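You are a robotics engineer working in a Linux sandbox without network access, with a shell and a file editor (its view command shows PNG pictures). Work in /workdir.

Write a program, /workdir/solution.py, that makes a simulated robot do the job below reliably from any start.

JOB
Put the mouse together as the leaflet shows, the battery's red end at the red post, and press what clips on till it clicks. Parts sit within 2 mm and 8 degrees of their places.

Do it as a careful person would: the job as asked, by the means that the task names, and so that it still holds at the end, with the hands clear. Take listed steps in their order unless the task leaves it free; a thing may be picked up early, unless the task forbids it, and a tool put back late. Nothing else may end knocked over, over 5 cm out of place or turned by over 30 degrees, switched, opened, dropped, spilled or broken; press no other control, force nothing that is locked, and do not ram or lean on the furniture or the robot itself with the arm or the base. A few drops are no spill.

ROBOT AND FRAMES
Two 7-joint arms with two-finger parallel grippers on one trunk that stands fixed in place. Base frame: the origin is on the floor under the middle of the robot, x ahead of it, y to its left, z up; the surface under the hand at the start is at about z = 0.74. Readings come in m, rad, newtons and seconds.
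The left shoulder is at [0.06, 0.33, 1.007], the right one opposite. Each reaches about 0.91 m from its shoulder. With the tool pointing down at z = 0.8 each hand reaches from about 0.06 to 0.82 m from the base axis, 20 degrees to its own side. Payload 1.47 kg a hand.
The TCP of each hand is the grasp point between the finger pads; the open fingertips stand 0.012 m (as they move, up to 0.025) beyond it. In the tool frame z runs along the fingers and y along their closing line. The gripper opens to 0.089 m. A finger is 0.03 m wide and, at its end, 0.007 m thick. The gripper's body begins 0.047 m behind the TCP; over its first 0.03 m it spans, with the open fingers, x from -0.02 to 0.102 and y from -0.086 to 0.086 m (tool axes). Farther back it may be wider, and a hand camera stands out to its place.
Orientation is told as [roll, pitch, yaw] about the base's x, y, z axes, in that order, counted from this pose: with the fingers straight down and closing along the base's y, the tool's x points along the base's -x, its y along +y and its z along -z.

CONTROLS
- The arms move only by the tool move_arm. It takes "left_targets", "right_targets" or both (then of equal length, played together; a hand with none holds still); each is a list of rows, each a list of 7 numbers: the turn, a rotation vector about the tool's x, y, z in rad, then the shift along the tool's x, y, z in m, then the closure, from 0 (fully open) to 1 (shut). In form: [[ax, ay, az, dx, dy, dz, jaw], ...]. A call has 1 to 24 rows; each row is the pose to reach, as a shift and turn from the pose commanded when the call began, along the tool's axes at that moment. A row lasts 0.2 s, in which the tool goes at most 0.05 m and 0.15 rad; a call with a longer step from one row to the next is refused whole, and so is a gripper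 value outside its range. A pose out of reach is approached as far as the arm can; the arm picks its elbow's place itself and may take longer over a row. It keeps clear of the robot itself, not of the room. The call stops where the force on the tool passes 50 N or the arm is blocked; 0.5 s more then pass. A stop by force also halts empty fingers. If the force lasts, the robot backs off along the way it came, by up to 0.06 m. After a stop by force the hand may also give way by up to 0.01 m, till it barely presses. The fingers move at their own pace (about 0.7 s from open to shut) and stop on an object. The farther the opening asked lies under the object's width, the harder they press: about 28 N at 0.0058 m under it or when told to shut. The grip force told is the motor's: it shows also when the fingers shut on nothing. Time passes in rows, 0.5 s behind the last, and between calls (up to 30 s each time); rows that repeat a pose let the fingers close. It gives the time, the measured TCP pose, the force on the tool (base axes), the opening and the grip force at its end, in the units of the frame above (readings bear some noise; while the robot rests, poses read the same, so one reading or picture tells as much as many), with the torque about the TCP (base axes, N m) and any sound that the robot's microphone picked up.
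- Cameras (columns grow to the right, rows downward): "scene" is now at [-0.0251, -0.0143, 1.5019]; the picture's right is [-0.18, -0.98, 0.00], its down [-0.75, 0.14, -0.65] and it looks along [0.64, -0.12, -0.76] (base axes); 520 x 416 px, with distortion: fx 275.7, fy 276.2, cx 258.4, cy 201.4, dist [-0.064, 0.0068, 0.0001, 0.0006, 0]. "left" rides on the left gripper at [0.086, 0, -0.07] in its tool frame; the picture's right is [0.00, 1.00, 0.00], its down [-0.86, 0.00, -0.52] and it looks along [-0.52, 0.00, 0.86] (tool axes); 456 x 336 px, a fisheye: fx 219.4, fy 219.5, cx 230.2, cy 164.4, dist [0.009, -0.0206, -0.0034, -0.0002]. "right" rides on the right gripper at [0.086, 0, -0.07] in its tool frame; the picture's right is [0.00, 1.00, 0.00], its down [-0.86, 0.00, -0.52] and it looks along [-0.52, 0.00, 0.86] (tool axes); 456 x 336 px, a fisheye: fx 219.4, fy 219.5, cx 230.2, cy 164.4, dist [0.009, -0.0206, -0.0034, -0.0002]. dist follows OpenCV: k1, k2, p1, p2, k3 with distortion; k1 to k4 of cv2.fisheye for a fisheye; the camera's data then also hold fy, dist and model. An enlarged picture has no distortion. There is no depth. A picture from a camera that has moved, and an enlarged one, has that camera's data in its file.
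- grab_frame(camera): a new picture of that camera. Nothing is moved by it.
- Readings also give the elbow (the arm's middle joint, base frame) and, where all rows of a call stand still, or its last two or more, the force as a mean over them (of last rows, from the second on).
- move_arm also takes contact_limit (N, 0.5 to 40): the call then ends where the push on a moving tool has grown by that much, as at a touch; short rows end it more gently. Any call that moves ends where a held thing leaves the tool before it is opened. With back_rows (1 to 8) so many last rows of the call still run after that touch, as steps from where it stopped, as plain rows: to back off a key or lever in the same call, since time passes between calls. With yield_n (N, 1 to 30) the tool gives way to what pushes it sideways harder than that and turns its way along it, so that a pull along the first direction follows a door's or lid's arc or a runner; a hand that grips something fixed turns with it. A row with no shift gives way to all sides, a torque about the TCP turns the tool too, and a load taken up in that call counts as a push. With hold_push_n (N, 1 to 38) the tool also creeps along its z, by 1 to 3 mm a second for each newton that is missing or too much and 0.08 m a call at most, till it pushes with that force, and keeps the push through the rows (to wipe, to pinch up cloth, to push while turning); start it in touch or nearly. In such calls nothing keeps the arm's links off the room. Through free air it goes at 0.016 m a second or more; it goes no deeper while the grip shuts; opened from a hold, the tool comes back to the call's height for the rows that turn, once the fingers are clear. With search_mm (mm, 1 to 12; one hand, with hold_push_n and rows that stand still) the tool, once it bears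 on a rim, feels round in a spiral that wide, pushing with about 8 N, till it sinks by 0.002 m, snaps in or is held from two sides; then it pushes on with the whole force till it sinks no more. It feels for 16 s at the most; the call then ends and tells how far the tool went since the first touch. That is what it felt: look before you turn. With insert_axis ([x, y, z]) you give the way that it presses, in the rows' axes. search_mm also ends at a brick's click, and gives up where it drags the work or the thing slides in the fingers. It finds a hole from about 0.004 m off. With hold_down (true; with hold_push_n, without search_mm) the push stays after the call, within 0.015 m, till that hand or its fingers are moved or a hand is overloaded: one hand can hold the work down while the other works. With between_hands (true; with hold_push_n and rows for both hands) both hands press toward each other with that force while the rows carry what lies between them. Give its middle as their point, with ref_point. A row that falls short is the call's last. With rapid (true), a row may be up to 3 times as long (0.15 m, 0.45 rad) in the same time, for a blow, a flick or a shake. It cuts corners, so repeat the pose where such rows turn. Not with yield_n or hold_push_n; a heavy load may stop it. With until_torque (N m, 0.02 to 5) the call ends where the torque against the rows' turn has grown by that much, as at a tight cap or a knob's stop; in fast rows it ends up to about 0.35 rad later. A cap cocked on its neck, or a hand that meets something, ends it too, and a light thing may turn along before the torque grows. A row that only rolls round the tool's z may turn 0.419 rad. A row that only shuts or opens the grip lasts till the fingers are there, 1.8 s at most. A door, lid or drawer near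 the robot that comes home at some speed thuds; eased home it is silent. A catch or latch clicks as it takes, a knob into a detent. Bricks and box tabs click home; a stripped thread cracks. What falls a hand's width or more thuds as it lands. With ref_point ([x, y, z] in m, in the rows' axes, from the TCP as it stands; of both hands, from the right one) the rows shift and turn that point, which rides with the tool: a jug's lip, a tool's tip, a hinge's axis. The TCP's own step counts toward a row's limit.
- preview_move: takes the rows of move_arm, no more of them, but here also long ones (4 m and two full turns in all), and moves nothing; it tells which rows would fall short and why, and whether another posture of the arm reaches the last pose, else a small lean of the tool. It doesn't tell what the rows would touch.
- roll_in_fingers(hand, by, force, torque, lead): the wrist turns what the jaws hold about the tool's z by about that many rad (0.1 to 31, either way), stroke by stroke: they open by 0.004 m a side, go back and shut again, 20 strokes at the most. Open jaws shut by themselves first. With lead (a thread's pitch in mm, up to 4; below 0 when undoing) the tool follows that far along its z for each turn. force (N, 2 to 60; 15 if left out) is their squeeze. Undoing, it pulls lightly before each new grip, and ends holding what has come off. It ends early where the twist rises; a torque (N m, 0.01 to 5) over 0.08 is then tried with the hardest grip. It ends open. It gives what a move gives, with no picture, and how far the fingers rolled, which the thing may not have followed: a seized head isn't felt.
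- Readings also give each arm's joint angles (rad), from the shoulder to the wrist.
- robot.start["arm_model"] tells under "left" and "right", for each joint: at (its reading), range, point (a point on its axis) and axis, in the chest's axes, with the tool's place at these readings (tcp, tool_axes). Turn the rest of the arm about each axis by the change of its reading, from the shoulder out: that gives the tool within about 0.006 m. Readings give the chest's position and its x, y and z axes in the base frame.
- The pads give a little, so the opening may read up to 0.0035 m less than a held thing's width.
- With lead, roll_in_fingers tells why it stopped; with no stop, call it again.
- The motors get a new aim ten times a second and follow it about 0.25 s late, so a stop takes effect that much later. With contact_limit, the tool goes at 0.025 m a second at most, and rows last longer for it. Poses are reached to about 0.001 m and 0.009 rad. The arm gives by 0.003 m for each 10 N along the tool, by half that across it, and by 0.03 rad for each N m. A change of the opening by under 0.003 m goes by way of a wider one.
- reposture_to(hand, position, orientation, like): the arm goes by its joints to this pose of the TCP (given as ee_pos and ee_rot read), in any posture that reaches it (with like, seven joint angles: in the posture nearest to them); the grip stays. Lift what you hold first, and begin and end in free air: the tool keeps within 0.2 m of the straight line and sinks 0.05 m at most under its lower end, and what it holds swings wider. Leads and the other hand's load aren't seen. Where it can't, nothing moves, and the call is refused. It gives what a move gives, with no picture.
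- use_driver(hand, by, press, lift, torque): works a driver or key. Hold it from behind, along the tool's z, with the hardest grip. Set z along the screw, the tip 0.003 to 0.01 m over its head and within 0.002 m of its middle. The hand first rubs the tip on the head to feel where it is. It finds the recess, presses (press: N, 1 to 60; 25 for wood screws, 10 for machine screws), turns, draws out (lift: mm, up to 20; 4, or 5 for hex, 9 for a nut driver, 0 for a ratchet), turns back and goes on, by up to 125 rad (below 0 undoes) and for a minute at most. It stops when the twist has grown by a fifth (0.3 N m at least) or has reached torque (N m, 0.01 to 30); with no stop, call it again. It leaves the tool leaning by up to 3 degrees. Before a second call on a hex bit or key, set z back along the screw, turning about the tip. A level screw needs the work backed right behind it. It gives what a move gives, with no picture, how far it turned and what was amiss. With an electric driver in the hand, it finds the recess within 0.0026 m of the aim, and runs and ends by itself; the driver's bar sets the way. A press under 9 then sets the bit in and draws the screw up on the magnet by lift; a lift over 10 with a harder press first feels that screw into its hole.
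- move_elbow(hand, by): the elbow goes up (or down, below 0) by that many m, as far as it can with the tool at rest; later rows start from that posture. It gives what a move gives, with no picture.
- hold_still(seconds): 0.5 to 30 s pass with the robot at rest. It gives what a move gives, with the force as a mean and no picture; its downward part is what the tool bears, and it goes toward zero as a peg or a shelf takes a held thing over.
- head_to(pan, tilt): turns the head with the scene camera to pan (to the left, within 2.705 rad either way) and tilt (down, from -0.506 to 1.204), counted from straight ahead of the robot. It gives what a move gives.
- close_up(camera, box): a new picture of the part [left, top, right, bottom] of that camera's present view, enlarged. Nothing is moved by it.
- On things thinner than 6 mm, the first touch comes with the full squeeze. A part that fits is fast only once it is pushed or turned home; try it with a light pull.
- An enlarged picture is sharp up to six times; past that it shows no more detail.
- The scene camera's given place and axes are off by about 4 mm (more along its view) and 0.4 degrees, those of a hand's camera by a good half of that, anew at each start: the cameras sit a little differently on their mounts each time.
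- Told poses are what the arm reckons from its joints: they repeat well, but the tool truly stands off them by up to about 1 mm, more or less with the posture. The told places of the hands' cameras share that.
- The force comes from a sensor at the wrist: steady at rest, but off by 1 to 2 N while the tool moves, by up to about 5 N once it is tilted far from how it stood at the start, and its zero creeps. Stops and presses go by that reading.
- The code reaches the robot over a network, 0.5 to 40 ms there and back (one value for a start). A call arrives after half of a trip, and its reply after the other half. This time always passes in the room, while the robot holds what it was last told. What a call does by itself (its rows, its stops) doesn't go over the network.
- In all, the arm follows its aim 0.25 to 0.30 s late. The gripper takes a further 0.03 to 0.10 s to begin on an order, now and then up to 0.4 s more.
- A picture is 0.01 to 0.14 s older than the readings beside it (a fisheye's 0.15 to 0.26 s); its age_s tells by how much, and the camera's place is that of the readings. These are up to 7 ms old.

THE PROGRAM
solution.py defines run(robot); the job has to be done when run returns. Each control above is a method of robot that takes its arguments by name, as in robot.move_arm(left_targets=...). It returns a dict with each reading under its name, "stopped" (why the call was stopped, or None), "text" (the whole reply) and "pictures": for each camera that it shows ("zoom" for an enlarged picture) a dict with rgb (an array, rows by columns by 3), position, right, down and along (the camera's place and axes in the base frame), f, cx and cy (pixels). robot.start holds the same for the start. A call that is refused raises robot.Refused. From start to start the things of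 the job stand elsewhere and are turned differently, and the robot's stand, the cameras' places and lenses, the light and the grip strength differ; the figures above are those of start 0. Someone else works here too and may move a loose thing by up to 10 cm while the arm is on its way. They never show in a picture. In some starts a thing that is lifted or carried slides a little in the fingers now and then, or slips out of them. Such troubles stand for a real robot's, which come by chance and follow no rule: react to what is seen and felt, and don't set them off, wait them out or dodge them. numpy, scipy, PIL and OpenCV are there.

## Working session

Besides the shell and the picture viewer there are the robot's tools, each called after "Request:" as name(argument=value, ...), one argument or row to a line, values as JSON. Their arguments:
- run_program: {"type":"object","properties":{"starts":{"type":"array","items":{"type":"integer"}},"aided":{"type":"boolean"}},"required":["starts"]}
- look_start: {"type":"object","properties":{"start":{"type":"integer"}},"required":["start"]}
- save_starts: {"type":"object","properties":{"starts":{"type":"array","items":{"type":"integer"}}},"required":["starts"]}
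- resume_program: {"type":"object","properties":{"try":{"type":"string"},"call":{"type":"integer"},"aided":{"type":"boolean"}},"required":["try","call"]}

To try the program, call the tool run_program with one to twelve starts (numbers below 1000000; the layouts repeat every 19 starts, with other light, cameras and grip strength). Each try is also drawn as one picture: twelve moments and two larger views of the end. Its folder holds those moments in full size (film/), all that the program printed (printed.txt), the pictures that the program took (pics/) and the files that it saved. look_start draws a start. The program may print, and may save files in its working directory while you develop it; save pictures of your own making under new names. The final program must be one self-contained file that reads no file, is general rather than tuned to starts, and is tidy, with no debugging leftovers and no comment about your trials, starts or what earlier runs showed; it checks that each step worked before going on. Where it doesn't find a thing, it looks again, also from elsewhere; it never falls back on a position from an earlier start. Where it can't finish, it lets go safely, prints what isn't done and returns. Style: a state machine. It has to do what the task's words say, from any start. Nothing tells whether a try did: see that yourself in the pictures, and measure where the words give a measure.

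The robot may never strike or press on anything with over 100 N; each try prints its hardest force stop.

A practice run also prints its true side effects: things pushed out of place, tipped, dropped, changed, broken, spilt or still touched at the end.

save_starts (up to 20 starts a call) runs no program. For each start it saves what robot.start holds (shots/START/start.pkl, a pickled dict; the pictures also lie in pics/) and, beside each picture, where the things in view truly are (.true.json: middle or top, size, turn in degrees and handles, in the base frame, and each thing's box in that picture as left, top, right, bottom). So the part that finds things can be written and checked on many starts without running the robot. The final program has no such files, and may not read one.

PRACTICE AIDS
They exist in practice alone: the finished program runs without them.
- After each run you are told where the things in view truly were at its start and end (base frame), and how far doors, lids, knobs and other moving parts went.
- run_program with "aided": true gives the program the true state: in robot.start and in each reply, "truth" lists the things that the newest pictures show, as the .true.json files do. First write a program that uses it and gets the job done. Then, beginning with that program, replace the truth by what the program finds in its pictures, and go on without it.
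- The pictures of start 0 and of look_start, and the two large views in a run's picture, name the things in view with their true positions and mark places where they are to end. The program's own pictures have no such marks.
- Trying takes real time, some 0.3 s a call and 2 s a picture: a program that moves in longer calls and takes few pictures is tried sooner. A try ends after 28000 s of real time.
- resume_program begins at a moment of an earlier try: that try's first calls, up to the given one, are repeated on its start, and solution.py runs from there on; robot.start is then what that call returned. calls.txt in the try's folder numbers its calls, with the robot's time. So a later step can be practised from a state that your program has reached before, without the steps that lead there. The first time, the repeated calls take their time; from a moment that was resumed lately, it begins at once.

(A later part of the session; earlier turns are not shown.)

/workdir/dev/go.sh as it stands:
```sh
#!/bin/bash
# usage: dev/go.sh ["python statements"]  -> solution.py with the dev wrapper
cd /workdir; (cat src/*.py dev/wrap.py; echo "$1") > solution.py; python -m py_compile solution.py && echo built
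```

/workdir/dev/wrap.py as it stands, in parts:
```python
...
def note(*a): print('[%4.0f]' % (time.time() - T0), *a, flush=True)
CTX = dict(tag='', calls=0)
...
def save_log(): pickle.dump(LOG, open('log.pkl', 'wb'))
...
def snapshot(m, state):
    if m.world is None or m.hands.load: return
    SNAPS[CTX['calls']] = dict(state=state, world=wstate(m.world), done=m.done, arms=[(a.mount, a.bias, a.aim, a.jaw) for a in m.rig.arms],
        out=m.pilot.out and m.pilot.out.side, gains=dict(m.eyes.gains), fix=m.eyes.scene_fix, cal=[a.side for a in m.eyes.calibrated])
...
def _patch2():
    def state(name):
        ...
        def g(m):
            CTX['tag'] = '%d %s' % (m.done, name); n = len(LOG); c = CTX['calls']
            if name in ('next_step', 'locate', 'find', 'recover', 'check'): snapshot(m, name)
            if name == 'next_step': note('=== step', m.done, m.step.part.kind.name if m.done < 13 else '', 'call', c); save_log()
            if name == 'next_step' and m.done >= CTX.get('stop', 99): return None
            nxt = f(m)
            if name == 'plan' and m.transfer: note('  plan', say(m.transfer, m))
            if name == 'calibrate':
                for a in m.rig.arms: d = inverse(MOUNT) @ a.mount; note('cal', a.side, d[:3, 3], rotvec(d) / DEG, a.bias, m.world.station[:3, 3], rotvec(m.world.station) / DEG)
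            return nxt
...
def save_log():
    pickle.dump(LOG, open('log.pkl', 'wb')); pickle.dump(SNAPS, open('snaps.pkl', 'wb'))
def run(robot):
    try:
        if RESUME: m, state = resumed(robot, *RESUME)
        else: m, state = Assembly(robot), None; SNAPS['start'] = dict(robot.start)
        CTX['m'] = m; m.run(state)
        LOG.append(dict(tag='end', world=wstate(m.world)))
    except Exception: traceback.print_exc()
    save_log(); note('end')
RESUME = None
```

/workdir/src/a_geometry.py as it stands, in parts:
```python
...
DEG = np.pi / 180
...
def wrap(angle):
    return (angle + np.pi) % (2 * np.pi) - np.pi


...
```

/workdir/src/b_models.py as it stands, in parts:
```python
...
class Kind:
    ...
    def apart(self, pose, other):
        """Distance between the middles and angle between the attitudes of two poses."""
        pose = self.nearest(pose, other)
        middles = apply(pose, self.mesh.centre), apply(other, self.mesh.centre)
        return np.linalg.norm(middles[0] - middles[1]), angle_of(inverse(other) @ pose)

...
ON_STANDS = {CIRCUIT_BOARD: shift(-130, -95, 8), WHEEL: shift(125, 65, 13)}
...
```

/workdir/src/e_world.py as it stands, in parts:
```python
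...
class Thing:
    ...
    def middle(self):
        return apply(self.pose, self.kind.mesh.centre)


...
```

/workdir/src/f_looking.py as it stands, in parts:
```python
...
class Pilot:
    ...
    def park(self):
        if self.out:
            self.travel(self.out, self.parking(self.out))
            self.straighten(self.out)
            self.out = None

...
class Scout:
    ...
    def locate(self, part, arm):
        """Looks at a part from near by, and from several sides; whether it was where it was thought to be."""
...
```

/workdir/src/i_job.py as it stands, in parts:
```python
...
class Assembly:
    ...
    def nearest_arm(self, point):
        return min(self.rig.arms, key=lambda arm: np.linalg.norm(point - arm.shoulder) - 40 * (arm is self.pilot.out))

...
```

```bash
cd /workdir; grep -v "sight .* take" runs/023_start0/printed.txt | head -105 | cut -c1-150
```

```text
[   7]   located battery {2: 2.4} [-294.21   69.41    7.21] e[180.    0.  -38.6] gap 0.26
[  15]   located weight {2: 4.9} [-283.91   17.4     8.37] e[ 0.  0. 74.] gap -0.13
[  18]   plan r>SEAT c9.7 w13.9 lean 40/40 gaps [3.0, 1.4] lift 5
[  29]       free  91 miss [ 0.17 -0.2  -0.14] F [-0.2 -0.1  0.4] 4.0 floor 2.5
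[  37]     sight 1 carry battery score 2.5 shift [ 0.37 -0.01 -0.04] turn [ 0.59  1.38 -0.75] open 13.9
[  38]     sight 1 carry base score 1.9 shift [-0.07  0.36  0.09] turn [ 0.01 -0.   -0.02] open 13.9
[  44]       free  99 miss [-0.41  0.46  0.75] F [-0.  -0.6  2.2] 4.0 floor 12.1 finger 2.1 base [-6.7 10.6  9.1] box0
[  53]   inspected {2: 2.2} [-0.25  0.58  5.86] [-0.   -2.13 -0.41]
[  59]       touch 109 miss [0.01 0.38 6.59] F [0.  0.3 0.8] 4.0 floor 22.4
[  61]    call 110 heard 'snap'
[  61]       free  110 miss [-0.29  0.29  3.19] F [0.8 0.2 4.9] 8.0 floor 17.8
[  69]   inspected {2: 2.3} [-0.24 -0.14 -0.07] [-0.   -1.12  0.19]
[  69] === step 2 weight call 116
[  83]   located weight {2: 5.9} [-283.65   17.5     8.56] e[-0.   0.  87.4] gap 0.06
[  85]   plan l>SEAT c5.1 w12.0 lean 20/20 gaps [3.0, 2.0] lift 0
[  93]       free  129 miss [-0.1  -0.2  -0.03] F [ 0.1 -0.  -0.1] 4.0 floor 7.8
[ 106]     sight 2 carry weight score 4.2 shift [ 0.26  0.   -0.35] turn [ 0.08 -0.23  0.03] open 12.1
[ 107]     sight 2 carry base score 1.8 shift [-0.37 -0.14 -0.03] turn [-0.   -0.   -0.29] open 12.1
[ 111]       free  137 miss [0.19 0.46 1.48] F [0.2 0.7 1.7] 4.0 floor 12.0 finger 2.0 receiver [-23.8  17.4  20.3] box5
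[ 125]   inspected {2: 4.6} [-0.11 -0.48 -0.05] [0.28 0.2  0.  ]
[ 125] === step 3 weight call 147
[ 139]   located weight {2: 4.0} [-217.17  110.29    8.13] e[ 0.   0.  82.3] gap -0.37
[ 140]   plan l>SEAT c5.1 w12.0 lean 10/10 gaps [3.0, 2.0] lift 0
[ 146]       free  160 miss [-0.29  0.54  0.32] F [0.2 0.1 0. ] 4.0 floor 4.9
[ 153]     sight 3 carry weight score 5.8 shift [ 0.02  0.04 -0.77] turn [-0.16 -0.61 -0.01] open 12.1
[ 154]     sight 3 carry base score 5.0 shift [ 0.16 -0.01  0.15] turn [-0.02 -0.   -0.31] open 12.1
[ 158]       touch 171 miss [-0.01  0.3   4.18] F [-0.3  0.1 -0.3] 4.0 floor 11.5
[ 160]       free  172 miss [-0.41  0.1   0.88] F [-0.1  0.   1.1] 5.0 floor 8.2 finger 1.2 base [  7.  -25.    9.2] box0
[ 174]   inspected {2: 4.1} [-0.45 -0.73 -0.46] [ 0.73  0.66 -0.  ]
[ 174] === step 4 lens call 182
[ 182]   located lens {2: 4.3} [  50.02 -203.55  -10.93] e[-0.   0.  86.5] gap 0.07
[ 183]   plan r>SEAT c7.5 w9.9 lean 0/0 gaps [3.0, 1.0] lift 0
[ 190]       free  191 miss [-0.47  0.15 -0.14] F [-0.  -0.1 -0. ] 4.0 floor 5.3
[ 199]     sight 4 carry lens score 6.0 shift [ 0.14 -0.01 -0.9 ] turn [ 0.1  -0.32 -0.08] open 9.9
[ 200]     sight 4 carry base score 4.7 shift [-0.27 -0.73  0.08] turn [ 0.   -0.01 -0.14] open 9.9
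[ 205]       free  201 miss [0.07 0.42 1.16] F [ 0.4 -0.2  2.3] 4.0 floor 9.2 finger -0.1 base [47.5 10.9  9.3] box0
[ 217]   inspected {2: 4.1} [0.09 0.44 0.25] [ 0.52 -1.18  0.14]
[ 217] === step 5 circuit board call 209
[ 227]   located circuit board {2: 6.0} [-130.36  -94.37    7.77] e[ 0.  -0.  -0.1] gap 7.77
[ 228]   plan r>SEAT c4.8 w13.7 lean 20/20 gaps [3.0, 3.0] lift 0
[ 236]       free  218 miss [0.02 0.71 0.15] F [ 0.2 -0.   0.2] 4.0 floor 13.3
[ 248]     sight 5 carry circuit board score 4.2 shift [ 0.25 -0.13 -0.18] turn [ 0.04  0.38 -0.  ] open 13.6
[ 249]     sight 5 carry base score 2.7 shift [ 0.29 -0.02  0.15] turn [0.01 0.   0.04] open 13.6
[ 256]       free  228 miss [-0.31  0.09  0.53] F [-0.3 -0.2  1.5] 4.0 floor 14.7
[ 267]   inspected {2: 9.9} [-0.08  0.56 -0.19] [ 0.22 -0.03  0.27]
[ 267] === step 6 microswitch call 235
[ 281]   located microswitch {2: 6.9} [-157.97   16.75    0.27] e[ -0.   -0.  110.1] gap 0.27
[ 281]   plan l>SEAT c8.0 w12.7 lean 20/20 gaps [3.0, 1.4] lift 0
[ 289]       free  247 miss [0.09 0.13 0.13] F [0.5 0.3 0. ] 4.0 floor 5.4
[ 298]     sight 6 carry microswitch score 5.4 shift [ 0.04 -0.19 -0.02] turn [-0.1   0.72 -0.1 ] open 12.7
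[ 299]     sight 6 carry circuit board score 4.9 shift [-0.32  0.59  0.02] turn [-0.    0.   -0.01] open 12.7
[ 303]    call 255 heard 'snap'
[ 303]       free  255 miss [ 0.43 -0.06  0.86] F [-0.2  0.4  2. ] 4.0 floor 16.3 finger 1.6 circuit board [40.6 13.7 14.1] box0
[ 319]   inspected {2: 4.5} [ 0.23 -0.67 -0.15] [ 1.29 -0.55 -0.36]
[ 319] === step 7 microswitch call 265
[ 327]   located microswitch {2: 6.7} [-37.53 135.05 -10.83] e[-0.   0.  89.9] gap 0.17
[ 328]   plan r>SEAT c9.0 w5.7 lean 30/30 gaps [3.0, 1.4] lift 0
[ 334]       free  274 miss [-0.22 -0.35 -0.23] F [-0.2 -0.3  0.3] 4.0 floor 5.4
[ 343]     sight 7 carry microswitch score 2.2 shift [-0.03  0.15 -0.2 ] turn [-0.04 -0.06  0.23] open 5.6
[ 344]     sight 7 carry circuit board score 2.0 shift [-0.24 -0.38 -0.03] turn [-0.    0.   -0.03] open 5.6
[ 348]    call 284 heard 'snap'
[ 348]       free  284 miss [-0.08  0.15  0.63] F [-0.  -0.5  1.3] 4.0 floor 16.3 finger 0.8 circuit board [33.2 -7.1 25.7] box2
[ 357]   inspected {2: 4.7} [ 0.19  0.22 -0.24] [-0.21 -0.6   0.07]
[ 357] === step 8 scroll wheel call 292
[ 374]   located scroll wheel {2: 0.6, 3: 1.1} [125.61  64.64  12.88] e[-0.   0.  -0.3] gap 2.88
[ 375]   plan r>SEAT c6.8 w6.6 lean 0/0 gaps [1.4, 2.0] lift 1
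[ 381]       free  303 miss [-0.33 -0.37 -0.36] F [ 0.2 -0.1 -0.1] 4.0 floor 16.9 finger 0.6 wheel stand [129.8  71.8  16.3] box0
[ 387]     sight 8 carry scroll wheel score 2.1 shift [-0.18  0.01 -0.65] turn [0.01 0.4  0.03] open 6.5
[ 388]     sight 8 carry circuit board score 9.4 shift [ 0.01  0.08 -0.13] turn [-0.    0.01  0.36] open 6.5
[ 391]       free  312 miss [ 0.06 -0.04 -0.11] F [ 0.1 -0.3 -0. ] 4.0 floor 27.3 finger 1.7 circuit board [33.3  5.7 25.6] box0
[ 403]   inspected {2: 0.1, 3: 0.9} [0.03 0.07 0.1 ] [ 0.49 -0.   -0.75]
[ 403] === step 9 speed button call 322
[ 410]   located speed button {2: 5.6} [164.17   9.29   0.76] e[ 0.  -0.  75.4] gap 0.76
[ 411]   plan r>SEAT c4.1 w14.5 lean 0/0 gaps [3.0, 3.0] lift 0
[ 418]       free  332 miss [ 0.21 -0.44  0.16] F [0.1 0.1 0. ] 4.0 floor 14.1
[ 426]     sight 9 carry speed button score 3.9 shift [-0.06  0.01 -0.29] turn [-0.03  0.18 -0.01] open 14.3
[ 426]     sight 9 carry lens score 2.4 shift [0.57 0.01 0.05] turn [-0. -0. -0.] open 14.3
[ 431]    call 341 heard 'snap'
[ 431]       free  341 miss [-0.66 -0.08  1.29] F [-0.1  0.4  2.3] 4.0 floor 24.7
[ 441]   inspected {2: 5.4} [-0.26 -0.14  0.57] [ 0.1   0.07 -0.13]
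[ 441] === step 10 pink cover call 349
[ 449]   located pink cover {2: 3.6} [ 167.2  -116.99  -13.05] e[  81.1   -4.  -160.7] gap -0.51
[ 461]   plan r>rim[-0.1 -0.4 -0.9] c20.6 w50.5 lean 9/64 gaps [3.0, 1.4] lift 1
[ 470]       free  358 miss [ 0.24 -0.21  0.04] F [ 0.3 -0.2 -0.1] 4.0 floor 1.0
[ 471]       touch 359 miss [ 0.24 -0.41  0.64] F [-0.2 -0.1  0.5] 2.0 floor 0.4
[ 483]     sight 10 carry pink cover score 2.8 shift [ 0.6  -0.09  0.59] turn [ 0.48 -1.99 -0.78] open 50.5
[ 484]     sight 10 carry project board score 0.0 shift [-0.   -0.09  0.  ] turn [-0.   -0.   -0.04] open 50.5
[ 487]       free  368 miss [ 0.12  0.96 -0.12] F [ 0.1 -0.1  0.1] 4.0 floor 1.2
[ 497]   located pink cover {2: 3.2} [  28.74 -183.64  -12.84] e[23.9 -7.6 88.7] gap -0.85
[ 499]   plan r>SEAT c11.0 w52.5 lean 25/0 gaps [1.0, 1.4] lift 5
[ 506]       free  380 miss [-0.31  0.07  0.09] F [-0.2 -0.1  0.2] 4.0 floor 0.8
[ 507]       touch 381 miss [-0.11  0.17  1.29] F [-0.2 -0.6  0.3] 2.0 floor 0.8
[ 515]     sight 10 carry pink cover score 3.3 shift [ 0.15  0.   -0.14] turn [ 0.56 -0.39 -0.21] open 52.7
[ 516]     sight 10 carry base score 2.6 shift [ 0.37  0.3  -0.03] turn [-0.    0.01  0.27] open 52.7
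[ 519]       free  389 miss [-0.12 -0.18  0.49] F [-0.3 -0.7  0.1] 4.0 floor 11.0 finger 1.5 base [58.4  7.  12.2] box2
[ 528]   inspected {2: 3.6} [0.09 0.42 1.07] [ 0.17 -0.19  0.16]
[ 535]    call 401 heard 'snap'
[ 535]       free  401 miss [-0.25  0.31  1.65] F [ 0.49 -1.8   2.8 ] 4.0 floor 31.6
[ 543]   inspected {2: 3.1} [ 0.15  0.47 -0.34] [0.1  0.07 0.13]
[ 543] === step 11 grey cover call 408
[ 552]   located grey cover {2: 2.1} [-35.37 -49.98 -12.84] e[ -81.1   -4.  -108.7] gap -0.29
[ 562]   plan r>rim[-0.1  0.4 -0.9] c21.6 w50.5 lean 61/9 gaps [3.0, 0.7] lift 0
[ 575]       free  418 miss [ 0.05 -0.07  0.49] F [ 0.4 -0.2 -0. ] 4.0 floor 1.3
[ 576]       touch 419 miss [ 0.15 -0.17  0.89] F [ 0.19 -0.9   0.7 ] 2.0 floor 0.5
[ 591]     sight 11 carry grey cover score 0.8 shift [ 0.07 -0.06  0.42] turn [-0.34 -0.54  0.17] open 50.5
```

View /workdir/runs/023_start0/film.png

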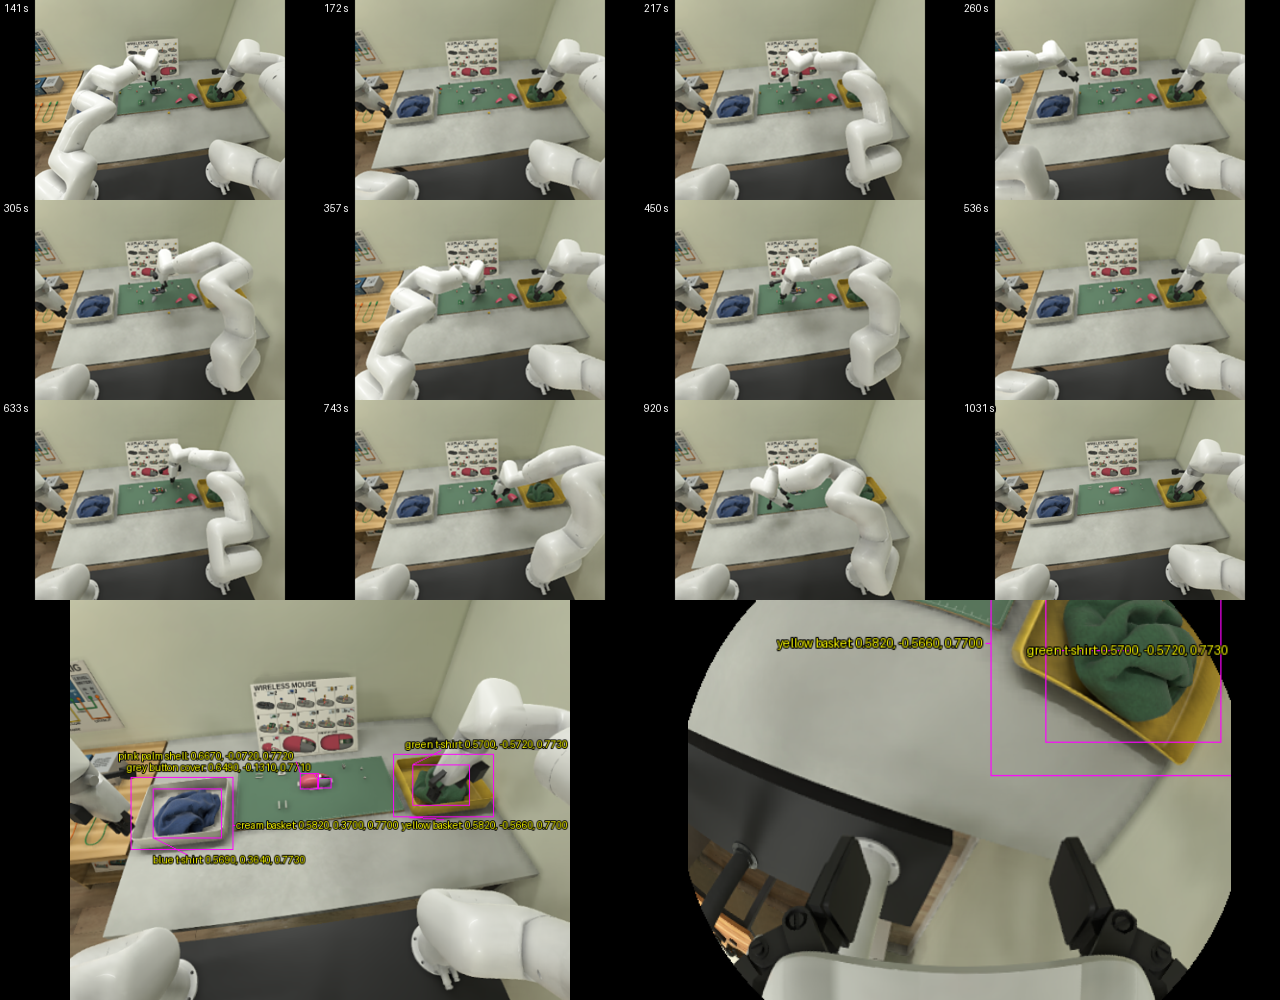

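```bash
cd /workdir; python - <<'E'
p='/workdir/dev/wrap.py'; s=open(p).read()
s=s.replace("""            if name == 'next_step' and m.done >= CTX.get('stop', 99): return None
""","""            if name == 'next_step' and m.done >= CTX.get('stop', 99): return None
            if name == 'next_step' and CTX.get('all'): return locate_all(m)
""")
s=s.replace("def run(robot):","""def locate_all(m):
    for i, p in sorted(enumerate(m.world.parts), key=lambda e: e[1].middle[1] if e[1].pose is not None else 0):
        if p.kind in ON_STANDS: continue
        CTX['tag'] = '%d all' % i; was = p.pose
        try:
            if p.pose is None: note('UNSEEN', p.kind.name); continue
            if m.scout.locate(p, m.nearest_arm(p.middle)):
                d, a = p.kind.apart(p.pose, was)
                if d > 4 or a > 0.4: note('     survey was off by %.1f mm %.0f deg' % (d, a / DEG))
        except Failure as f: note('FAIL', p.kind.name, f)
    m.pilot.park(); snapshot(m, 'next_step'); note('snapshot', CTX['calls'])
def run(robot):""")
s=s.replace("save_log(); note('end')","save_log(); note('end, cpu %.0f' % time.process_time())")
open(p,'w').write(s)
E
dev/go.sh "CTX['all']=True"
```

```text
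built
```

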